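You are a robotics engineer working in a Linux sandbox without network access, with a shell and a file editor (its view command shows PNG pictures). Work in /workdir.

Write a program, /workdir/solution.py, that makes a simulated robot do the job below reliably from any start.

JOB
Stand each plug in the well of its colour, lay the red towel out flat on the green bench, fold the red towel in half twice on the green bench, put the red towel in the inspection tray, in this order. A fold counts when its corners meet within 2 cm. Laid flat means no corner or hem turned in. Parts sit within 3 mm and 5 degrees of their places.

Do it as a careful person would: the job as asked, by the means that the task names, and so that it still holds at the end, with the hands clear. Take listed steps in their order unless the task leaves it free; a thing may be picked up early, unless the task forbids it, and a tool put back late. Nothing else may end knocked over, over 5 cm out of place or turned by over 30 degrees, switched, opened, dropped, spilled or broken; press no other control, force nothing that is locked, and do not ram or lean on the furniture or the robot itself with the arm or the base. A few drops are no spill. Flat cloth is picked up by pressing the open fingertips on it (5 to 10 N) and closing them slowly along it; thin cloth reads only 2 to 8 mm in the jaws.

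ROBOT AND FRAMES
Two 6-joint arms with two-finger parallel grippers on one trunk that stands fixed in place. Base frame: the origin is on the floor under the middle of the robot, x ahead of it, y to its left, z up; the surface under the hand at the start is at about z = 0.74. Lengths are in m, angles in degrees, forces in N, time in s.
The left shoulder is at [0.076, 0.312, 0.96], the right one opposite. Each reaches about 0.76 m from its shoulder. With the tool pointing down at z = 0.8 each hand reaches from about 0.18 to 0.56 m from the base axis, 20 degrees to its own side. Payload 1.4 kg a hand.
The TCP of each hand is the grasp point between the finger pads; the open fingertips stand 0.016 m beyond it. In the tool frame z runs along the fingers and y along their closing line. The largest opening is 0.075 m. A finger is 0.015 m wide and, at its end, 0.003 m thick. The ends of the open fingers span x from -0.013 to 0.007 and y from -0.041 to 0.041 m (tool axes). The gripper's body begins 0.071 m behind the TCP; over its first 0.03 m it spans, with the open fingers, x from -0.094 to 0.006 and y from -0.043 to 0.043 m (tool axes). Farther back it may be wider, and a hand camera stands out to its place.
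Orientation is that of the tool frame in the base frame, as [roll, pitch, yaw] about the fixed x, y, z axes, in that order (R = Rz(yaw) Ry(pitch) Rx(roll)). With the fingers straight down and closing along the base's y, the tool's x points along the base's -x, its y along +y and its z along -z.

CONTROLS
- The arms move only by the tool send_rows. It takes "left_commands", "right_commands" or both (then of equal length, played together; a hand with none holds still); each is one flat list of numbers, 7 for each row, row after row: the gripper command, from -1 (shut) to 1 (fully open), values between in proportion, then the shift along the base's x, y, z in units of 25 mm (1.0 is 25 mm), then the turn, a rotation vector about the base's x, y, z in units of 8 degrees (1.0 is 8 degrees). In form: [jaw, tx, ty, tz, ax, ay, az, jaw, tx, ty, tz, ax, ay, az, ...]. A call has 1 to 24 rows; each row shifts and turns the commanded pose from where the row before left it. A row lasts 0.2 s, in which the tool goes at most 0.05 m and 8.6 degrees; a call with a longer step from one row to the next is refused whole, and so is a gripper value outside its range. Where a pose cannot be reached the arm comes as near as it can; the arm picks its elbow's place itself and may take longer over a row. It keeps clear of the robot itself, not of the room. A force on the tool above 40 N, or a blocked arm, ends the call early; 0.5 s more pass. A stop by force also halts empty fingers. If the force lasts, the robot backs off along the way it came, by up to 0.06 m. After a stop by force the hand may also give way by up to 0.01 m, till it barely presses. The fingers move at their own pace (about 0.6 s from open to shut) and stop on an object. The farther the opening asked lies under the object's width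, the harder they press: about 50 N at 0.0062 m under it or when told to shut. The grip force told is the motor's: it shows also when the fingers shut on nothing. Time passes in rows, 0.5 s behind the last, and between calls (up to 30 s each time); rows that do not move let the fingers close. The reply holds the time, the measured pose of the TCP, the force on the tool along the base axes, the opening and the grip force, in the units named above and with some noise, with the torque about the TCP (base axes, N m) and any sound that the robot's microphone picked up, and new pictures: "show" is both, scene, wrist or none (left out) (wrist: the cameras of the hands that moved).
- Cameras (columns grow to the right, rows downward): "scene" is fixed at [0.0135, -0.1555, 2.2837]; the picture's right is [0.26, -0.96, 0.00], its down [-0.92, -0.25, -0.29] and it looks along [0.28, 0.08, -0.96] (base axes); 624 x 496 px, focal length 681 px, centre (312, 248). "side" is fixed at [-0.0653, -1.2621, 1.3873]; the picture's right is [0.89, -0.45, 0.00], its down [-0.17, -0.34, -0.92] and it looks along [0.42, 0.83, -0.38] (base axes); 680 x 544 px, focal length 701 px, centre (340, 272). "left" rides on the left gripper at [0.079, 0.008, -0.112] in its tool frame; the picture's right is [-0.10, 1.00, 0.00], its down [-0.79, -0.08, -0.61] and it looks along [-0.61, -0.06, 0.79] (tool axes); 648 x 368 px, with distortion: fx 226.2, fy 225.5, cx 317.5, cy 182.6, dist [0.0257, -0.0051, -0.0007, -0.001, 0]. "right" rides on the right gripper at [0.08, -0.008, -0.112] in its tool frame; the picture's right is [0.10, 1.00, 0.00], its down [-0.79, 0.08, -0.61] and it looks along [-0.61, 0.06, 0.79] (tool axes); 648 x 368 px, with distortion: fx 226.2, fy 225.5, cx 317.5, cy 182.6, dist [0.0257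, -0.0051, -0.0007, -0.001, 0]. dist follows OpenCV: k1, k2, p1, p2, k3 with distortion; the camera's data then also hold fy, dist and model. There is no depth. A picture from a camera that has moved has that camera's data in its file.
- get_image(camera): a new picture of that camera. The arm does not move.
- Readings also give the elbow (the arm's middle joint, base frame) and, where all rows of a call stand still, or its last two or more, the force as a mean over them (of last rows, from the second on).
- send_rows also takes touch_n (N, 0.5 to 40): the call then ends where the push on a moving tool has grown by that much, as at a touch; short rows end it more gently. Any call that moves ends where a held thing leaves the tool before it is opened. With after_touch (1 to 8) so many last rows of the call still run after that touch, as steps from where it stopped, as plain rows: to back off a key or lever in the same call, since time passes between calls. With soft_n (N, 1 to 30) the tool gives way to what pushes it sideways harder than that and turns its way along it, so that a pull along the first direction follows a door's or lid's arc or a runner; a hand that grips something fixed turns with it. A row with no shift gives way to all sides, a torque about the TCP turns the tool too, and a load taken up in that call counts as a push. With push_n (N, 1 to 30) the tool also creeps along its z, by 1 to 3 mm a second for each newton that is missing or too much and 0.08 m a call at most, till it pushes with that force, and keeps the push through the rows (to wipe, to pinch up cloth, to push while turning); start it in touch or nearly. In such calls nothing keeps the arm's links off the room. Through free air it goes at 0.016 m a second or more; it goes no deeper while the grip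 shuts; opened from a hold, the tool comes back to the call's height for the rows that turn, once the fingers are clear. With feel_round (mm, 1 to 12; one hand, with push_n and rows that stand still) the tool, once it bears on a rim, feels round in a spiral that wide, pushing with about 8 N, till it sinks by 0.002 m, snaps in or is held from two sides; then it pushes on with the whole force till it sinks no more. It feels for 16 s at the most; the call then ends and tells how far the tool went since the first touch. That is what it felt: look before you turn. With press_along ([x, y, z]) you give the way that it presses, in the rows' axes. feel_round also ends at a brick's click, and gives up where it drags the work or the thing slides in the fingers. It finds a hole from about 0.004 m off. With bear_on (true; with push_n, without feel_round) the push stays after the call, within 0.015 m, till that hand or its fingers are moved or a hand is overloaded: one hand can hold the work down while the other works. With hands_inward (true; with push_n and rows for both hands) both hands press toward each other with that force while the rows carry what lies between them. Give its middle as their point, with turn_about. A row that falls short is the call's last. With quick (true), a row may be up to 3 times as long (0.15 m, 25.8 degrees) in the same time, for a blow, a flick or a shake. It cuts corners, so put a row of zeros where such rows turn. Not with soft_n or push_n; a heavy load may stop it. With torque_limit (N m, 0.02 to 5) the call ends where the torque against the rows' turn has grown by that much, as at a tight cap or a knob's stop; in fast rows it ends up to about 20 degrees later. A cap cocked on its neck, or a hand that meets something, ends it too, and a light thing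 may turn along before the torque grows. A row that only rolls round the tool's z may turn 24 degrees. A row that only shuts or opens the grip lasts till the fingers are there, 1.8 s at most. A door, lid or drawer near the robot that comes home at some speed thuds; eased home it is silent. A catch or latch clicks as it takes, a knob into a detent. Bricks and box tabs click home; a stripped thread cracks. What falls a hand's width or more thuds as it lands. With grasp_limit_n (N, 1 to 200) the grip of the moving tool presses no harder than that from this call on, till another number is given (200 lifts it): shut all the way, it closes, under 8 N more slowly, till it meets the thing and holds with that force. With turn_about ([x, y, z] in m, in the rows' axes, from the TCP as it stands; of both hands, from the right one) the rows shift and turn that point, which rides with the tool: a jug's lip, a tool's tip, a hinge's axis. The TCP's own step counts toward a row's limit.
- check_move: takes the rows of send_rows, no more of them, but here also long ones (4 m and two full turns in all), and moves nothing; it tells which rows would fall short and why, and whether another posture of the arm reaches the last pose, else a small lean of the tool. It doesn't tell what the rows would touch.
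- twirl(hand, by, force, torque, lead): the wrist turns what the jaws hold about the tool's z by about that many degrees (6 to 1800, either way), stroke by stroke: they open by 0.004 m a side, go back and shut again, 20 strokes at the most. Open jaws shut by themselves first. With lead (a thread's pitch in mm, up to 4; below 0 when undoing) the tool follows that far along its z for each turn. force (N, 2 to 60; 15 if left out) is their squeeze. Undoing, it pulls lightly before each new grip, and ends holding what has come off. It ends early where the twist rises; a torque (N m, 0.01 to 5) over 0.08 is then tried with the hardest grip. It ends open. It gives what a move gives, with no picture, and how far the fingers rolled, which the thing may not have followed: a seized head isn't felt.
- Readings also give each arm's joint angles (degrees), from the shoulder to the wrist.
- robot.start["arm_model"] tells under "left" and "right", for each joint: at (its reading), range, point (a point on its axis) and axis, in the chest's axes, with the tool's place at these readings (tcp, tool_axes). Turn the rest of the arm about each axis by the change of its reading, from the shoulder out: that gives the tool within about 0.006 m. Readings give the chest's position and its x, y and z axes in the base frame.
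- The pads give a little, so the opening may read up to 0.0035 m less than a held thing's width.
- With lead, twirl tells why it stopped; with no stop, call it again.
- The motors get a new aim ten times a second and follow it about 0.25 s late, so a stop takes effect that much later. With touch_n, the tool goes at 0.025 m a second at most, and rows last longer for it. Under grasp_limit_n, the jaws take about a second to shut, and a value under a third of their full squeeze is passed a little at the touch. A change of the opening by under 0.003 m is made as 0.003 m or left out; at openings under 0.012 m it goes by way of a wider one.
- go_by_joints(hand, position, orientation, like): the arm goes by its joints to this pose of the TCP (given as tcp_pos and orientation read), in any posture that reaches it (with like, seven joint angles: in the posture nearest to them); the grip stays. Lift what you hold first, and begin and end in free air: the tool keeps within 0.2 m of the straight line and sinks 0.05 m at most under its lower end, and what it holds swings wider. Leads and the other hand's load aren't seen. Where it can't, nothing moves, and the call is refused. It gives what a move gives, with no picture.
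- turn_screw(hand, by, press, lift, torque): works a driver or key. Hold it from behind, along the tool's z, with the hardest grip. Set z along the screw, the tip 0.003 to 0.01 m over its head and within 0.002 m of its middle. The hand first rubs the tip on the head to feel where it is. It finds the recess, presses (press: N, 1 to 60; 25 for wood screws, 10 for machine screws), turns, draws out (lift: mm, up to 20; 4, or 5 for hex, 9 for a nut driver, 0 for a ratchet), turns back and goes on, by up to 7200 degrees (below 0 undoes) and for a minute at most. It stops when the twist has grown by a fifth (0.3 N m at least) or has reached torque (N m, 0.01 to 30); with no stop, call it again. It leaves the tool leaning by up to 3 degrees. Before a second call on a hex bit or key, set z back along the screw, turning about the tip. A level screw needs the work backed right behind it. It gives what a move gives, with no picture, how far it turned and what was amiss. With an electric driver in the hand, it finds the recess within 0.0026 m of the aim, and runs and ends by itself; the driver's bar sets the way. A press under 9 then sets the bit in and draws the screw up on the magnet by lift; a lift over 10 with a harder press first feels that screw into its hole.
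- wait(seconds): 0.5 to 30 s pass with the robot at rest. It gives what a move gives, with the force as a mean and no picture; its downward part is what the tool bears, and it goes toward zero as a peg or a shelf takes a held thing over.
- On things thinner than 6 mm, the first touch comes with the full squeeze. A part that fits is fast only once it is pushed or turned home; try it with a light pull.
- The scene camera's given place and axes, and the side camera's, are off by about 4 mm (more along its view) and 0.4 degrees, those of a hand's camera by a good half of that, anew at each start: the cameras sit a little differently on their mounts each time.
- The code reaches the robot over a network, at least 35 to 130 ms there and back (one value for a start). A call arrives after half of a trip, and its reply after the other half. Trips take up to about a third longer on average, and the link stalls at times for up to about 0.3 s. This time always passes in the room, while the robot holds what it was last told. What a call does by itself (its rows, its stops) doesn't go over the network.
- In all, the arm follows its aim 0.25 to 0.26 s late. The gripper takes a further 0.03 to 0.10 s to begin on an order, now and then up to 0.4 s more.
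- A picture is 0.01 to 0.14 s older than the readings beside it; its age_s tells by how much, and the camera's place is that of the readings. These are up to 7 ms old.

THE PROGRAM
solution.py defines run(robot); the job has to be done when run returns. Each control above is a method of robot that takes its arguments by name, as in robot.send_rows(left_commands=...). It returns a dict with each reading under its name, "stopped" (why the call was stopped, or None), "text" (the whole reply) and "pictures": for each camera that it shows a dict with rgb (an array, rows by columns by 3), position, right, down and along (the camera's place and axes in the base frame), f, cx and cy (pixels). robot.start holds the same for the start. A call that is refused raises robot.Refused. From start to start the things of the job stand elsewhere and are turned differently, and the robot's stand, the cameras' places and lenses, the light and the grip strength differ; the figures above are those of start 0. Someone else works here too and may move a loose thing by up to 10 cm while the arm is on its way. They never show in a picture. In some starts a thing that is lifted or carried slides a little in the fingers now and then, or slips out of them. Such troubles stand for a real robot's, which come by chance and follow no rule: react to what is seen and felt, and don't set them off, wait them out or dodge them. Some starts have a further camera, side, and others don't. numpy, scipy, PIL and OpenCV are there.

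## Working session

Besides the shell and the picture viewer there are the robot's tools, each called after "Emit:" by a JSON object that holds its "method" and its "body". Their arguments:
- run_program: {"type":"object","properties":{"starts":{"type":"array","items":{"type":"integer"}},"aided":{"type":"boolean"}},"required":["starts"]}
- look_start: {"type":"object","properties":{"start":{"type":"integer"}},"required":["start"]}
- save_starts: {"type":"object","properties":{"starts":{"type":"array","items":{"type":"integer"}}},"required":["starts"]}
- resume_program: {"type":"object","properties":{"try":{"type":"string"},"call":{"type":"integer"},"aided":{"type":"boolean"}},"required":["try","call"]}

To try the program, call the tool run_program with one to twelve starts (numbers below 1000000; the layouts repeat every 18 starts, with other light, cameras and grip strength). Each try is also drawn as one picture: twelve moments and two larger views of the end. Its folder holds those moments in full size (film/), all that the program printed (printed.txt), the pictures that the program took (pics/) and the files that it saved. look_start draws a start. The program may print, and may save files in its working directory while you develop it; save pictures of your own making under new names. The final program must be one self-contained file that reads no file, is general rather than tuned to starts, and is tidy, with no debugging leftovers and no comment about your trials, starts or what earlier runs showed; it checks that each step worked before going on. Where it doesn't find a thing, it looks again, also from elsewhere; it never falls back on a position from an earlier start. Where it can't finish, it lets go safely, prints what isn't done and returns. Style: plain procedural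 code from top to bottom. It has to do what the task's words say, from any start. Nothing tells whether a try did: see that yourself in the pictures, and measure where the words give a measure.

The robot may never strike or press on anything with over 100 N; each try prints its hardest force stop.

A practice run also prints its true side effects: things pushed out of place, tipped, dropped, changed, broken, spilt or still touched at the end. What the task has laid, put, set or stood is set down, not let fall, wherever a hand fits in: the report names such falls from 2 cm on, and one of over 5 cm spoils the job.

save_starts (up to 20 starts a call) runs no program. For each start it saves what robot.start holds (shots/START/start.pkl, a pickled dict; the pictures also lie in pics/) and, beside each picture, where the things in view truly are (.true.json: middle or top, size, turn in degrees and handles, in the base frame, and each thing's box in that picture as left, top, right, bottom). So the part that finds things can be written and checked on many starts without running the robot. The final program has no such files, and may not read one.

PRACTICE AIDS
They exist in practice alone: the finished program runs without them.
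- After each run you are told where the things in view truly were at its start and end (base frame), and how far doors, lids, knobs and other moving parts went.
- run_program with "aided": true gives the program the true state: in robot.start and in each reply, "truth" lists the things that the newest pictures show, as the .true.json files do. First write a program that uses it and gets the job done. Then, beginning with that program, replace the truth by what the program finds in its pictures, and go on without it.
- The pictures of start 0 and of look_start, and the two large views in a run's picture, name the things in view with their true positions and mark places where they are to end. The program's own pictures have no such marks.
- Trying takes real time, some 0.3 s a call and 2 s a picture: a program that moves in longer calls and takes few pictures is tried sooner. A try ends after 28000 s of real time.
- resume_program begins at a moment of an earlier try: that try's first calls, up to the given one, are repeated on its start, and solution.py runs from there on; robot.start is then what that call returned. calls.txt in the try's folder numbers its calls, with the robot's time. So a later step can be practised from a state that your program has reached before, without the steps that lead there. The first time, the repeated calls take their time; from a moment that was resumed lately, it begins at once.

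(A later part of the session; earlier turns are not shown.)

```bash
cd /workdir; cat src/74_spread.py src/75_slide.py
```

```text
# ---------------------------------------------------------------- spreading the towel

def between_arms(job):
    return (arm_base(job, "left") + arm_base(job, "right")) / 2


def lay_lane(job, span):
    """The far and the near end of the free way along which a towel of this width is laid out."""
    y = np.clip(between_arms(job)[1], job.rack[1] + TRAY_HALF + 0.055 + span / 2, BENCH_HALF[1] - 0.04 - span / 2)
    xs = np.arange(-BENCH_HALF[0] + 0.035, 0.08, 0.005)
    lines = np.stack(np.meshgrid(xs, y + np.linspace(-0.5, 0.5, 5) * span, 0.07, indexing="ij"), -1).reshape(len(xs), -1, 3)
    gaps = fixed_distance(job, lines).min(1)
    return np.array([xs[gaps > 0.03][-1], y, 0.0]), np.array([xs[gaps > 0.048][0], y, 0.0])


def lay_stops(job, span):
    """The way of the middle between two hands that hang the towel up and lay it out toward the robot.
    Held by a hem it is as deep as it is wide; held across, the wider it is the less deep."""
    depth = min(TOWEL_SIDE - 0.008, 0.12 / span)
    far, near = lay_lane(job, span)
    far[0] = min(far[0], near[0] + max(depth + 0.06, 0.32))
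    down = max(near[0] + 0.03, far[0] - 0.06 - 1.2 * depth)
    return np.array([[x, near[1], z] for x, z in ((far[0], depth + 0.04), (far[0], depth + 0.008), (far[0] - 0.05, depth - 0.022),
                                                 (down, 0.045), (near[0], 0.022), (near[0], 0.006))])


def hang_keys(job, plan):
    """Keys that lift the towel from two holds and bring it to the start of its way, stretched all along."""
    left, right = (hold.point for hold in plan.holds)
    span, line = length((left - right)[:2]), heading(left - right)
    turn, start, end = wrapped(np.pi / 2 - line), (left + right) / 2, lay_stops(job, span)[0]
    keys = {}
    for hold, side in zip(plan.holds, (0.5, -0.5)):
        keys[hold.hand] = [(at_height(hold.point, 0.04), hold.axes)]
        for share in np.linspace(0, 1, 2 + int(abs(turn) / 0.25)):
            middle = at_height(start + share * (end - start), np.interp(share, [0, 0.5], [0.12, end[2]]))
            keys[hold.hand].append(upright(job, hold.hand, middle + side * span * direction(line + share * turn),
                                           plan.yaws[hold.hand] - (1 - share) * turn))
    return keys


def lay_keys(job, plan, span):
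    return {hand: [upright(job, hand, middle + side * span * EY, plan.yaws[hand]) for middle in lay_stops(job, span)[1:]]
            for hand, side in zip(HANDS, (0.5, -0.5))}


def draw_taut(job):
    """Move the hands apart until the cloth between them pulls. Returns the span at which it is just straight."""
    for step in range(20):
        line = unit(tip(job, "left") - tip(job, "right"))
        send(job, {hand: [[-1, *job.frame @ line * side * 0.1, 0, 0, 0]] * 2 + [[-1, 0, 0, 0, 0, 0, 0]] * 2 for hand, side in zip(HANDS, (1, -1))})
        pulls = [-side * np.array(job.reply[hand + "_force"]) @ job.frame @ line for hand, side in zip(HANDS, (1, -1))]
        if min(pulls) > 4:
            break
    note("  taut", step, length(tip(job, "left") - tip(job, "right")), np.array(pulls))  #DEV
    return length(tip(job, "left") - tip(job, "right")) - 0.004


def lay_out(job, plan):
    """Lift the towel by the two holds of a plan and lay it out. The hands keep hold."""
    lead(job, hang_keys(job, plan), speed=0.12, rest=1)
    keys = lay_keys(job, plan, draw_taut(job))
    side_shot(job); towel_truth(job, "hanging")  #DEV
    lead(job, keys, speed=0.10, rest=1)
    side_shot(job); towel_truth(job, "laid"); note("  tips", tip(job, "left"), tip(job, "right"))  #DEV


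def plan_lay(job, choices, inside=None):
    """The best pair of holds (from a list of left and right ones) to lay the towel out by, and the yaws that they
    then take; or None. The corners of a hem are turned to face the side on which a point inside the towel lies."""
    plans, middle = [], lay_lane(job, 0.3)[1] + 0.15 * EX
    for holds in choices:
        line, span = heading(holds[0].point - holds[1].point), length(holds[0].point - holds[1].point)
        turn, yaws, cost = wrapped(np.pi / 2 - line), {}, 0.0
        for hold, side in zip(holds, (0.5, -0.5)):
            yaws[hold.hand] = hold.yaw + turn
            if inside is not None:
                across = line + np.pi / 2 * np.sign(wrapped(heading(inside - hold.point) - line))
                yaws[hold.hand] += 0.8 * wrapped(across - hold.closing)
            possible = tool_yaw(upright(job, hold.hand, middle + side * span * EY, yaws[hold.hand])[1])
            cost += hold.cost + 4 * abs(wrapped(possible - yaws[hold.hand]))
        plans.append(Record(cost=cost + turn ** 2, holds=holds, yaws=yaws, span=span))
    for plan in sorted(plans, key=lambda plan: plan.cost)[:12]:
        starts = {hold.hand: (ground_place(hold.point, hold.axes), hold.axes) for hold in plan.holds}
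        hang, lay = hang_keys(job, plan), lay_keys(job, plan, plan.span)
        if tip_paths(job, {hand: hang[hand] + lay[hand] for hand in HANDS}, starts):
            return plan
    return None


def plan_hem(job, towel, hem):
    around = surroundings(job)
    return plan_lay(job, [holds for ends in (hem.ends, hem.ends[::-1]) for holds in itertools.product(
        *(corner_holds(job, around, hand, end)[:4] for hand, end in zip(HANDS, ends)))], towel.middle)


def take_and_lay(job, plan, leeway=0.04):
    if all(take_corner(job, hold, leeway) for hold in plan.holds):
        lay_out(job, plan)


def plan_beside(job, kept, corner, inside=None):
    """Plan to lay the towel out by a hold that one hand keeps and by a corner for the other hand."""
    axes = pose(job, kept.hand)[1]
    now = Record(hand=kept.hand, point=tip(job, kept.hand), axes=axes, yaw=tool_yaw(axes), cost=0.0,
                 closing=kept.closing + tool_yaw(axes) - kept.yaw)
    holds = corner_holds(job, surroundings(job), other_hand(kept.hand), corner, top_only=inside is not None)[:6]
    return plan_lay(job, [(now, hold) if kept.hand == "left" else (hold, now) for hold in holds], inside)


def drag_keys(job, hand, hanging):
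    """Keys to hang the towel up from one hand and draw it out along the bench toward that hand's side."""
    start, way = (job.rack[1] + 0.21, 1) if hand == "left" else (min(arm_base(job, "left")[1], 0.38), -1)
    travel = min(hanging, start - job.rack[1] - 0.15) if hand == "right" else hanging
    stops = ((0.0, hanging + 0.05), (0.0, hanging), (travel - 0.07, hanging - travel + 0.08), (travel + 0.02, hanging - travel + 0.05))
    return [upright(job, hand, np.array([-0.16, start + way * gone, height])) for gone, height in stops]


def plan_drag(job, towel):
    """The best hold to hang the towel up from one hand, or None."""
    around, holds = surroundings(job), []
    for hand in HANDS:
        keys = drag_keys(job, hand, LONGEST_HANG)
        if all(eased(job, hand, *key) for key in keys):
            effort = 5 * length(keys[0][0] - arm_base(job, hand)) + 20 * keys[-1][0][2]
            holds += [Record(**{**vars(hold), "cost": hold.cost + 1.5 * corner.angle + effort})
                      for corner in outline_corners(towel) for hold in corner_holds(job, around, hand, corner)[:1]]
    return min(holds, key=lambda hold: hold.cost, default=None)


def drag_out(job, hold):
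    """Draw the towel out from one hand: its trailing end is then a corner. Returns a plan to take that too, or None."""
    hanging, plan = LONGEST_HANG, None
    for _ in range(2):
        keys, here = drag_keys(job, hold.hand, hanging), tip(job, hold.hand)
        lead(job, {hold.hand: [(here + 0.10 * EZ, pose(job, hold.hand)[1]), upright(job, hold.hand, at_height(here, hanging - 0.05)), keys[0]]}, rest=4)
        lead(job, {hold.hand: keys[1:]}, speed=0.12, rest=1)
        towel = towel_in(scene_view(job))
        towel_truth(job, "dragged")  #DEV
        if towel is None:
            return None
        end = outermost(towel, unit(at_height(keys[0][0] - keys[-1][0], 0.0)))
        plan, hanging = plan_beside(job, hold, end), length(end.tip - tip(job, hold.hand))
        note("  end", end.tip, hanging, plan and plan.cost)  #DEV
        if hanging > LONGEST_HANG - 0.05 or (plan and plan.cost < 6):
            break
    return plan


def lay_by_ends(job, towel):
    """From any hold, find two corners next to each other and lay the towel out by them. The end that trails from
    one hand is a corner; what trails from that one and the first hold is a corner next to it."""
    hold = plan_drag(job, towel)
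    if hold is None:
        raise Trouble("no edge of the towel can be reached")
    first, second = HANDS.index(hold.hand), HANDS.index(other_hand(hold.hand))
    park(job, HANDS[second], away=True)
    plan = take_corner(job, hold) and drag_out(job, hold)
    if not (plan and take_corner(job, plan.holds[second])):
        return
    lay_out(job, plan)
    let_go(job, [hold.hand])
    park(job, hold.hand, lay_lane(job, 0.4)[1] + np.array([[x, y, 0] for x in (0.1, 0.2, 0.3) for y in (-0.12, 0, 0.12)]))
    towel = towel_in(scene_view(job))
    plan = towel and plan_beside(job, plan.holds[second], outermost(towel, EX), towel.middle)
    if plan and take_corner(job, plan.holds[first]):
        lay_out(job, plan)


def move_towel_aside(job):
    """Lift the towel off whatever it may hide, and set it down elsewhere. Returns where it lay, or None."""
    towel = towel_in(look_at_bench(job))
    hold = towel and plan_drag(job, towel)
    if not hold:
        return None
    spots = [np.array([x, y, 0.0]) for x in (-0.22, -0.08) for y in np.arange(-0.02, 0.37, 0.04)]
    ways = [[upright(job, hold.hand, at_height(spot, height)) for height in (LONGEST_HANG, 0.25, 0.05)]
            for spot in sorted(spots, key=lambda spot: -min(length(spot - towel.middle), 0.3))]
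    keys = next((way for way in ways if all(eased(job, hold.hand, *key) for key in way)), None)
    park(job, other_hand(hold.hand), away=True)
    try:
        if keys and take_corner(job, hold):
            lead(job, {hold.hand: [(at_height(hold.point, 0.12), hold.axes),
                                   upright(job, hold.hand, at_height(towel.middle, LONGEST_HANG))] + keys}, speed=0.12)
    except Slipped:
        pass
    let_go(job)
    return towel.middle


# ---------------------------------------------------------------- sliding the towel along the bench

def approach(job, towel, poses, opening):
    """Bring hands above these poses and look. Returns the poses less the arms' drift; None if the towel has moved."""
    middle, found = np.mean([place for place, _ in poses.values()], 0), {}
    for hand, (place, axes) in poses.items():
        job.arms[hand].opening = opening
        apart = unit(place - middle) * max(0.11 - length(place - middle), 0)
        travel(job, hand, place + apart + 0.06 * EZ, axes, beside=bool(found), rest=1)
        view = hand_view(job, hand)
        if not shows_towel(view, towel):
            return None
        found[hand] = place - at_height(drift(job, hand, view), 0.0), axes
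    return found


def on_floor(place, axes, floor=0.0):
    """This pose, raised or lowered until the lowest part of the sliding fingertips is at the floor's height."""
    lowest = min(axes[2] @ [x, side * SLIDE_OPENING / 2, TIP] for x in (-0.010, 0.006) for side in (-1, 1))
    return at_height(place, floor - lowest), axes


def plan_slide(job, points, anchor, stops):
    """Plan for hands to press on points of the towel and slide it, so that an anchor on it goes through stops;
    each is a place and the turn since the start. None if that cannot be done."""
    stops = np.array([np.r_[place[:2], turn] for place, turn in [(anchor, 0.0)] + stops])
    steps = np.vstack([stops[:1]] + [np.linspace(a, b, 2 + int(abs(b[2] - a[2]) / 0.25))[1:] for a, b in zip(stops, stops[1:])])
    choices = {hand: [] for hand in points}
    for hand, yaw in itertools.product(points, np.radians([0, 30, -30, 60, -60, 90, -90])):
        keys = [(at_height(step, 0.004) + rotation(EZ * step[2]) @ at_height(points[hand] - anchor, 0.0), tool_axes(yaw + step[2]))
                for step in steps]
        poses = list(itertools.takewhile(bool, (eased(job, hand, *key) for key in keys)))
        leans = np.arccos(np.minimum([-axes[2, 2] for _, axes in poses], 1))
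        if len(poses) == len(keys) and leans.max() < 0.9:
            choices[hand].append(Record(cost=abs(yaw) + 3 * leans.mean() + 3 * np.ptp(leans), keys=keys, start=poses[0]))
    for ways in sorted(itertools.product(*choices.values()), key=lambda ways: sum(way.cost for way in ways))[:8]:
        starts = {hand: way.start for hand, way in zip(points, ways)}
        paths = tip_paths(job, {hand: way.keys for hand, way in zip(points, ways)}, starts)
        if paths:
            return Record(cost=sum(way.cost for way in ways), starts=starts, paths=paths)
    return None


def slide(job, towel, plan):
    """Carry out a plan to slide the towel. True if that was done."""
    poses = plan and approach(job, towel, {hand: on_floor(*start) for hand, start in plan.starts.items()}, SLIDE_OPENING)
    if not poses:
        return False
    press(job, poses, LIGHT_PUSH)
    floors = {hand: pose(job, hand)[0][2] - poses[hand][0][2] for hand in poses}
    note("slide", plan.cost, floors)  #DEV
    done = move(job, {hand: [on_floor(*step, floors[hand]) for step in plan.paths[hand]] for hand in poses},
                speed=0.06, push_n=LIGHT_PUSH, press_along=[0, 0, -1])
    [state(job, hand, "slid") for hand in poses]  #DEV
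    for hand in poses:
        go_vertically(job, hand, 0.06)
    return done


def towel_home(job):
    """Where the middle of the towel lies best while it is flat."""
    return lay_lane(job, TOWEL_SIDE)[1] + 0.16 * EX


def plan_comb(job, towel, hands, over, then):
    """Plan to push the towel's near side over the edge of the bench, where whatever is turned in falls open, and to
    draw it back. The stops that follow are for the middle of the far side, with turns from square to the bench."""
    near, _, far, _ = sides_of(towel)
    lane, square = lay_lane(job, TOWEL_SIDE)[1], -heading(near.inward)
    middle = near.tip + (lane[0] + BENCH_HALF[0] + over) * near.inward
    aside = np.cross(EZ, near.inward) * (near.span / 2 - 0.06) * (len(hands) - 1)
    depth = rotation(EZ * square) @ (far.tip - near.tip)
    y = np.clip(near.tip[1], lane[1] - 0.04, lane[1] + 0.04)
    pushed = np.array([-BENCH_HALF[0] - over, y, 0.0]) + depth
    stops = [(pushed + (over + 0.03) * EX, 0.0), (pushed, 0.0), (pushed + (over + 0.04) * EX, 0.0)] + then
    return plan_slide(job, {hand: middle + side * aside for hand, side in zip(hands, (1, -1))}, far.tip,
                      [(place, square + turn) for place, turn in stops])


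def is_spread(towel):
    """Whether the towel lies open but for a strip or a corner."""
    return towel.area > 0.7 * TOWEL_SIDE ** 2 and fills_rectangle(towel)


def plan_hem_lay(job, towel):
    plans = [(hem, plan_hem(job, towel, hem)) for hem in hems(towel)[:4] if hem.cost < 6]
    return min(((2 * hem.cost + 0.3 * plan.cost, plan) for hem, plan in plans if plan), key=lambda pair: pair[0], default=(0, None))[1]


def flatten(job):
    """Lay the towel out and comb its near hem, until it is seen to lie flat."""
    combed, hem_lays = False, 0
    for _ in range(24):
        towel = find_towel(job)
        checkpoint(job, "s%d" % DEV.calls)  #DEV
        if combed and has_shape(towel, 0):
            return
        try:
            if is_spread(towel) and not combed:
                near, _, far, _ = sides_of(towel)
                over = np.clip(TOWEL_SIDE + 0.015 - length(far.tip - near.tip), 0.05, 0.075)
                plan = plan_comb(job, towel, HANDS, over, [(towel_home(job) + TOWEL_SIDE / 2 * EX, 0.0)])
                note("COMB", over, plan and plan.cost)  #DEV
                combed = slide(job, towel, plan) or plan is None
                continue
            combed = False
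            plan = plan_hem_lay(job, towel) if hem_lays < 3 and towel.area > 0.55 * TOWEL_SIDE ** 2 else None
            hem_lays = hem_lays + 1 if plan else 0
            note("BY HEM" if plan else "DRAG")  #DEV
            if plan:
                take_and_lay(job, plan)
            else:
                lay_by_ends(job, towel)
        except (Slipped, Trouble) as trouble:
            print("Starting again with the towel:", trouble)
            note("SLIPPED", repr(trouble))  #DEV
        let_go(job)
    raise Trouble("the towel would not lie flat")
```

```bash
cd /workdir; cat src/76_fold.py src/90_run.py dev/devtools.py dev/batch_tail.py dev/build.sh dev/go.sh dev/t11_body.py
```

```text
# ---------------------------------------------------------------- folding the towel and putting it away

# For each fold and for the way into the tray: how wide the jaws begin, where they stop, and from what width on they are jammed.
PLEATS = (Record(opening=0.030, shut=0.0015, jammed=0.0065, inset=0.014, shift=0.002),
          Record(opening=0.054, shut=0.0035, jammed=0.0065, inset=0.015, shift=0.001),
          Record(opening=0.044, shut=0.0030, jammed=0.0120, inset=0.008, along=False, short=0.008, high=0.07, low=0.018, creep=0.5, smooth=False))
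LAY_TILT = np.radians(46)
SLACK = 0.008


def pleat_holds(job, around, hand, point, closing, opening, facing=None):
    """Ways to pinch up a pleat across a line through a point, with all leans that will do."""
    spot = Record(point=point, closing=heading(closing), facing=heading(closing if facing is None else facing), opening=opening, cost=0.0)
    return [hold for lean in (0, 12, 22, 30, 38, 46, 54) for hold in pinch_holds(job, around, hand, [spot], [lean])]


def hold_pose(hold):
    return ground_place(hold.point, hold.axes), hold.axes


def carry_keys(holds, way, stops, tilt):
    """Keys that lift a pleat to the first stop's height, turn it square to a way, and lead its middle through the stops.
    The fingers tilt to point back along the way. Two hands leave some slack between them."""
    turned = rotation(EZ * wrapped(2 * (heading(way) - holds[0].facing)) / 2)
    tips = [hold_pose(hold)[0] + TIP * hold.axes[:, 2] for hold in holds]
    middle, keys = np.mean(tips, 0), {}
    for hold, point in zip(holds, tips):
        aside = at_height(point - middle - SLACK / 2 * unit(point - middle), 0.0)
        keys[hold.hand] = [(at_height(middle + aside, height), hold.axes) for height in (0.04, stops[0][2])]
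        keys[hold.hand] += [(stop + turned @ aside, rotation(np.cross(EZ, way) * tilt) @ turned @ hold.axes) for stop in stops]
    return keys


def best_carry(job, choices, way, stops, tilt=0.0):
    """The best plan to lead a pleat through stops, from choices of holds for one hand or for both; or None."""
    plans = []
    for holds in choices:
        keys = carry_keys(holds, way, stops, tilt)
        strain = sum(ramp(reach(job, hand, point - TIP * axes[:, 2], axes), 6, -30) for hand in keys for point, axes in keys[hand][1::2])
        balls = [arm_balls(job, hold.hand, motor_joints(job, hold.hand, *hold_pose(hold)), hold.opening) for hold in holds]
        gap = arm_gap(*balls) if len(balls) == 2 else 1.0
        if gap > 0.008:
            plans.append(Record(cost=sum(hold.cost for hold in holds) + 6 * strain + 4 * ramp(gap, 0.025, 0.008),
                                holds=holds, way=way, keys=keys, starts={hold.hand: hold_pose(hold) for hold in holds}))
    for plan in sorted(plans, key=lambda plan: plan.cost)[:40]:
        plan.paths = tip_paths(job, plan.keys, plan.starts)
        if plan.paths:
            return plan
    return None


def take_pleats(job, towel, plan, pleat, creep=np.zeros(3)):
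    """Pinch up the pleats of a plan gently, which keeps their layers in place. A flat-topped pleat jams the jaws:
    it is then smoothed out and taken a little to one side. True if the pleats are held."""
    poses = approach(job, towel, plan.starts, pleat.opening)
    if not poses:
        return False
    for aside in (0.0, 0.004, -0.004, 0.008, -0.002):
        press(job, {hand: (place + aside * plan.way, axes) for hand, (place, axes) in poses.items()}, FIRM_PUSH)
        rub(job, poses, pleat.shut, creep)
        side_shot(job, True); towel_truth(job, "pleat")  #DEV
        if pleat is not PLEATS[1] or (job.reply["right_grip_width"] < pleat.jammed and job.reply["right_grip_force"] < 18):
            return True
        rub(job, poses, pleat.opening, creep)
    return False


def pursue(job, paths, **options):
    """Lead hands along paths. A pleat that settles in the jaws stops the call as if it were lost; go on from there."""
    for _ in range(5):
        if move(job, paths, **options) or "left the tool" not in job.reply["stopped"]:
            return
        done = np.argmin(np.sum([[length(place - pose(job, hand)[0]) for place, _ in paths[hand]] for hand in paths], 0))
        paths = {hand: path[done:] for hand, path in paths.items()}


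def carry(job, plan, smooth=False):
    """Lift the pleats that the hands hold, lead them along a plan's paths and let go."""
    hands, across = list(plan.paths), np.cross(EZ, direction(plan.holds[0].closing))
    offsets = {hand: (pose(job, hand)[0] - plan.starts[hand][0]) @ across * across for hand in hands}
    heights = np.array([place[2] + TIP * axes[2, 2] for place, axes in plan.paths[hands[0]]])
    top = np.flatnonzero(heights > heights.max() - 0.002)[-1] + 1
    for part, rest in ((slice(top), 5), (slice(top, None), 1)):
        pursue(job, {hand: [(place + offsets[hand], axes) for place, axes in plan.paths[hand][part]] for hand in hands}, speed=0.08, rest=rest)
        [state(job, hand, "  carried", tip(job, hand), np.degrees(np.arcsin(pose(job, hand)[1][:, 2] @ plan.way))) for hand in hands]  #DEV
        side_shot(job, True); towel_truth(job, "carried")  #DEV
    if smooth:
        send(job, {hand: [[jaw(job, hand), 0, 0, 0, 0, 0, 0]] * 5 for hand in hands}, push_n=FIRM_PUSH, press_along=[0, 0, -1])
        rub(job, hands, plan.holds[0].opening)
        return go_vertically(job, hands[0], 0.07)
    set_jaws(job, hands, 0.016, rows=2)
    ends = {hand: pose(job, hand) for hand in hands}
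    move(job, {hand: [(place + 0.02 * plan.way + up * EZ, axes) for up in (0.012, 0.07)] for hand, (place, axes) in ends.items()}, speed=0.06)


def fold_sides(towel, folds):
    """The two sides whose middles the next fold joins, the left one first."""
    sides = sides_of(towel)
    first = 1 if folds == 0 or sides[1].span + sides[3].span > sides[0].span + sides[2].span else 0
    return sorted(sides[first::2], key=lambda side: side.inward[1])


def plan_fold(job, towel, folds):
    """Both hands lift the towel by the line of the fold, so that it hangs in half, and lay it down toward the robot."""
    around, pleat, sides = surroundings(job), PLEATS[folds], fold_sides(towel, folds)
    ahead = unit(np.cross(sides[0].tip - sides[1].tip, EZ))
    choices = itertools.product(*(pleat_holds(job, around, hand, side.tip + pleat.inset * side.inward + pleat.shift * ahead, ahead, pleat.opening)
                                  for hand, side in zip(HANDS, sides)))
    end = np.array([max(between_arms(job)[0] + 0.255, -0.29), towel_home(job)[1], 0.0])
    depth = (TOWEL_SIDE - pleat.opening) / 2 + 0.012
    stops = ((0.24, depth + 0.03), (0.235, depth + 0.008), (0.17, depth - 0.022), (0.07, 0.05), (0.035, 0.016), (0.0, 0.012))
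    return best_carry(job, choices, -EX, [at_height(end + to_go * EX, height) for to_go, height in stops], LAY_TILT)


def plan_turn(job, towel):
    """Plan to turn the half towel so that its long sides lie to the left and the right, with the hems at the right."""
    ends = fold_sides(towel, 0)
    points = {hand: end.tip + 0.06 * end.inward for hand, end in zip(HANDS, ends)}
    square, middle = wrapped(np.pi / 2 - heading(ends[0].tip - ends[1].tip)), (ends[0].tip + ends[1].tip) / 2
    plans = (plan_slide(job, points, middle, [(towel_home(job) - 0.01 * EX, square - turn)]) for turn in np.radians([90, 75, 60]))
    return next(filter(None, plans), None)


def plan_entry(job, towel):
    """Plan to bring the folded towel beside the tray, with its last fold, the near side, toward that."""
    near, _, far, _ = sides_of(towel)
    way = rotation(EZ * job.rack[2]) @ -EY
    entry = in_rack(job.rack, [TRAY_AHEAD, TRAY_HALF + 0.07, 0.0]) - TOWEL_SIDE / 4 * way
    middle, turn = (near.tip + far.tip) / 2, wrapped(heading(-way) - heading(near.inward))
    plans = [plan_slide(job, {hand: middle}, middle, [(entry - 0.03 * way, turn), (entry, turn)]) for hand in HANDS]
    return min(filter(None, plans), key=lambda plan: plan.cost, default=None)


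def plan_tray(job, towel):
    """One hand takes the folded edge that faces the tray, and draws the towel in over the rim."""
    around, pleat, side = surroundings(job), PLEATS[2], sides_of(towel)[1]
    way, depth = rotation(EZ * job.rack[2]) @ -EY, 2 * (towel.middle - side.tip) @ side.inward
    end = in_rack(job.rack, [TRAY_AHEAD, 0.0, 0.0]) + (depth / 2 - pleat.short) * way
    stops = [at_height(end - back * way, z) for back, z in ((0.22, pleat.high), (0.10, pleat.high), (0.03, 0.045), (0.0, 0.028), (0.0, pleat.low))]
    closing = np.cross(EZ, side.inward) if pleat.along else side.inward
    choices = [[hold] for hand in HANDS for hold in pleat_holds(job, around, hand, side.tip + pleat.inset * side.inward, closing, pleat.opening, side.inward)]
    return best_carry(job, choices, way, stops)


def is_in_tray(job, towel):
    local = (towel.outline - in_rack(job.rack, [TRAY_AHEAD, 0.0, 0.0])) @ rotation(EZ * job.rack[2])
    return np.abs(local).max() < TRAY_HALF + 0.004


def fold(job, towel, folds):
    plan = plan_fold(job, towel, folds)
    note("FOLD", folds, plan and (plan.cost, [(h.point, round(np.degrees(wrapped(h.yaw))), round(np.degrees(np.arccos(min(1, -h.axes[2, 2]))))) for h in plan.holds]))  #DEV
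    if plan is None:
        raise Trouble("the towel cannot be folded where it lies")
    if not take_pleats(job, towel, plan, PLEATS[folds]):
        return False
    carry(job, plan)
    return True


def draw_into_tray(job, towel):
    plan = plan_tray(job, towel)
    if plan is None:
        raise Trouble("the towel cannot be drawn into the tray from where it lies")
    if not take_pleats(job, towel, plan, PLEATS[2], PLEATS[2].creep * sides_of(towel)[1].inward):
        return False
    carry(job, plan, PLEATS[2].smooth)
    return True


def fold_and_put_away(job, first=0):
    """From flat, go through the steps for as long as the towel keeps the shape that it should have. True if it ends in the tray."""
    steps = [(0, lambda towel: fold(job, towel, 0)),
             (1, lambda towel: slide(job, towel, plan_turn(job, towel))),
             (1, lambda towel: fold(job, towel, 1)),
             (2, lambda towel: slide(job, towel, plan_entry(job, towel))),
             (2, lambda towel: draw_into_tray(job, towel))]
    for index, (folds, step) in list(enumerate(steps))[first:DEV.last]:
        for _ in range(3):
            towel = find_towel(job)
            checkpoint(job, "f%d" % index)  #DEV
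            if not has_shape(towel, folds) and not (DEV.force and about_right(towel, folds)):
                return False
            done = step(towel)
            let_go(job)
            if done:
                break
        else:
            return False
    towel = find_towel(job)
    checkpoint(job, "end")  #DEV
    note("IN TRAY", is_in_tray(job, towel), (towel.middle - in_rack(job.rack, [TRAY_AHEAD, 0.0, 0.0])) * 1000)  #DEV
    return (has_shape(towel, 2) and is_in_tray(job, towel)) or DEV.force


# ---------------------------------------------------------------- the whole job

def unseen_plugs(job):
    """The colours of the plugs that no close look shows in their wells."""
    unseen = list(COLOURS)
    for point in itertools.islice(viewpoints(job, in_rack(job.rack, WELLS_MIDDLE)), 4):
        travel(job, point.hand, point.place, point.axes, rest=1)
        view = hand_view(job, point.hand)
        unseen = [colour for colour in unseen if not shows_seated(job, view, colour)]
        if not unseen:
            break
    return unseen


def do_towel(job):
    """Flatten the towel, fold it and put it away; begin again from flat whenever a step has spoilt it."""
    for _ in range(8):
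        flatten(job)
        try:
            if fold_and_put_away(job):
                return
            print("The towel is not as it should be; starting again from flat.")
        except (Slipped, Trouble) as trouble:
            print("Starting again with the towel:", trouble)
            let_go(job)
        note("AGAIN")  #DEV
    raise Trouble("the towel is not folded and in the tray")


def run(robot):
    robot = Spy(robot)  #DEV
    job, undone = new_job(robot), ["plugs in their wells", "towel flattened, folded twice and in the tray"]
    try:
        survey(job)
        for hand in HANDS:
            calibrate(job, hand)
        checkpoint(job, "cal")  #DEV
        seat_plugs(job)
        checkpoint(job, "plugs")  #DEV
        do_towel(job)
        undone = ["%s plug in its well" % colour for colour in unseen_plugs(job)]
        look_at_bench(job)
    except (Trouble, Slipped, robot.Refused) as trouble:
        print("Stopped:", trouble)
        let_go(job)
    print("Not done: " + "; ".join(undone) if undone else "The job is done.")


import pickle, os, sys, time
DEV = Record(n=0, notes=None, truth=None, truth0=None, calls=0, force=False, last=None, cap=100000, side=False, t0=time.time())
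def note(*a):
    if DEV.notes is None:
        DEV.notes = open('notes.txt', 'w') if os.path.exists('calls.txt') or '/runs/' in os.getcwd() else sys.stdout
    with np.printoptions(precision=3, suppress=True, linewidth=200):
        print('[%d]' % DEV.calls, *[round(float(x), 4) if isinstance(x, (float, np.floating)) else x for x in a], file=DEV.notes, flush=True)
def dev_view(job, name, view, picture):
    if '/runs/' not in os.getcwd(): return
    DEV.n += 1
    os.makedirs('v', exist_ok=True)
    d = {k: v for k, v in vars(view).items() if k not in ('rgb', 'soft', 'light', 'bench', 'wood', 'red', 'hidden', 'shades')}
    d['png'] = cv2.imencode('.png', np.asarray(picture['rgb'])[..., ::-1])[1]
    d['hid'] = cv2.imencode('.png', (view.hidden > 0.5).astype(np.uint8))[1]; d.pop('gripper', None); d.update(rack=job.rack, leaflet=job.leaflet and vars(job.leaflet), truth0=DEV.truth0)
    d.update(truth=DEV.truth, origin=job.origin, frame=job.frame, calls=DEV.calls, name=name)
    pickle.dump(d, open('v/%03d_%s.pkl' % (DEV.n, name), 'wb'))
    view.tag = DEV.n
class Spy:
    def __init__(s, robot):
        s._r = robot; s.start = robot.start; s.Refused = robot.Refused; DEV.truth = DEV.truth0 = robot.start.get('truth')
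    def __getattr__(s, name):
        f = getattr(s._r, name)
        def g(**kw):
            DEV.calls += 1
            if DEV.calls > DEV.cap: note('CAP'); DEV.cap = 100000; raise Trouble('cap') if False else SystemError('call cap')
            r = f(**kw)
            if r.get('pictures'): DEV.truth = r.get('truth')
            if r.get('stopped') and 'touch' not in r['stopped']: note('STOP', r['stopped'][:110])
            for k in r:
                if 'sound' in k or 'heard' in k: note('SOUND', k, r[k])
            return r
        return g
def true_thing(job, name):
    found = [t for t in DEV.truth or [] if t['name'] == name]
    return found[-1] if found else None
def true_frame(truth, frame):
    b = [t for t in truth if t['name'] == 'green bench' and 'top' in t][0]
    yaw = heading(frame[:, 0]); y = np.radians(b['yaw']); y += np.round((yaw - y) / (np.pi / 2)) * np.pi / 2
    return np.array(b['top']), rotation(EZ * y)
def to_bench(job, p):
    o, f = true_frame(DEV.truth0, job.frame) if DEV.truth0 else (job.origin, job.frame)
    return (np.asarray(p, float) - o) @ f
def checkpoint(job, name):
    note('CHECKPOINT', name, 'call', DEV.calls, 'clock', job.reply.get('clock'))
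    pickle.dump(({k: v for k, v in vars(job).items() if k not in ('robot', 'reply')}, DEV.calls), open('state_%s.pkl' % name, 'wb'))
def restore(robot, path):
    d, DEV.calls = pickle.load(open(path, 'rb'))
    job = Record(robot=robot, **d)
    job.reply = robot.wait(seconds=0.5); DEV.calls = int(open('/workdir/dev/call%d.txt' % start_number()).read())
    for h in HANDS:
        if job.reply[h + '_grip_width'] > 0.015: job.arms[h].opening = job.reply[h + '_grip_width']; job.arms[h].least_width = -1.0
    return job
def state(job, h, tag='', *more):
    r = job.reply; note(tag, h, pose(job, h)[0], 'F', r[h + '_force'], 'w', r[h + '_grip_width'], r[h + '_grip_force'], (r['stopped'] or '')[:16], *more)
def true_plug(job, colour):
    t = true_thing(job, colour + ' setting plug')
    return t and (to_bench(job, t['centre']), t['tilt'])
def check_plug(job, colour, fit, foot=None):
    t = true_plug(job, colour)
    note('  plug', colour, fit and round(float(fit.score), 2), fit and t and (fit.foot + 0.028 * fit.up - t[0]) * 1000, t, fit and np.degrees(np.arccos(fit.up[2])), '' if foot is None else (fit.foot - foot) * 1000)
def check_held(job, hand, colour, view, grip, fit):
    t = true_plug(job, colour)
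    note('  held', colour, 'w', job.reply[hand + '_grip_width'], round(float(fit.score), 2), t and ((view.tool[0] + view.tool[1] @ grip + 0.028 * EZ - t[0]) * 1000, (fit.foot + 0.028 * EZ - t[0]) * 1000, t[1]), 'drift', drift(job, hand, view) * 1000)
def towel_truth(job, tag=''):
    t = true_thing(job, 'red towel')
    if not t: return None
    C = to_bench(job, t['own_corners'])
    note('TOWEL', tag, C.ravel(), 'open', t['lies_open'], 'top', round(t['top_z'] - 0.74, 3), 'gaps', np.array([length(a - b) for a, b in itertools.combinations(C, 2)]).round(3) * 1000)
    return C
def side_shot(job, must=False):
    if not DEV.truth0: return
    if 'side' in job.robot.start['pictures'] or DEV.side: job.robot.get_image(camera='side')
    elif must: job.robot.get_image(camera='scene')
def start_number():
    import re
    return int(re.findall(r'start(\d+)', os.getcwd())[-1])

def about_right(towel, folds):
    return fills_rectangle(towel) and 0.8 < towel.area / TOWEL_SIDE ** 2 * 2 ** folds < 1.15
_run = run
def run(robot):
    DEV.force, DEV.cap = True, 820
    n = start_number()
    variant = VARIANTS.get(n, 0)
    if variant == 0: vars(PLEATS[2]).update(opening=0.038, inset=0.004, shut=0.004)
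    if variant == 1: vars(PLEATS[2]).update(opening=0.054, inset=0.014, shut=0.007, along=True, short=0.018, high=0.09, low=0.012, creep=0.0, smooth=True)
    note('VARIANT', variant)
    try: _run(robot)
    except SystemError as e: print(e)
    except Exception:
        import traceback; traceback.print_exc(); note('CRASH', traceback.format_exc()[-600:])
VARIANTS = {22: 1, 23: 1, 24: 0, 25: 1, 26: 0, 27: 1, 29: 0, 30: 1, 31: 0, 35: 1, 37: 0, 32: 1}
#!/bin/bash
# usage: build.sh [experiment.py]   (dev build)   |   build.sh final
cd /workdir
if [ "$1" == "final" ]; then
  cat src/*.py | grep -v '#DEV$' > solution.py
elif [ -n "$1" ]; then
  cat $(ls src/*.py | grep -v 90_) dev/devtools.py dev/$1 > solution.py
else
  cat src/*.py dev/devtools.py > solution.py
fi
python3 -m py_compile solution.py && wc -l solution.py
#!/bin/bash
# go.sh body.py RUN STATE [CALL] [args]: build an experiment that resumes from that state
cd /workdir; body=$1; run=$2; st=$3; call=$4; shift 4
[ "$call" == "-" ] && call=$(python3 -c "
import re;print([l.split('call')[1].split()[0] for l in open('runs/$run/notes.txt') if 'CHECKPOINT $st ' in l][-1])")
echo "$run $st $@" >> dev/resume.txt; echo $((call+1)) > dev/call${run##*start}.txt
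cat dev/towel_exp.py dev/$body > dev/exp_now.py; dev/build.sh exp_now.py; echo resume $run call $call
def run(robot):
    job,args=resume(robot)
    DEV.force='force' in args
    if args[0]=='flat':
        flatten(job); first=0
        if 'only' in args: return
    else: first=int(args[0])
    for a in args:
        if "=" in a: exec(a,globals())
    note('RESULT',fold_and_put_away(job,first))
```

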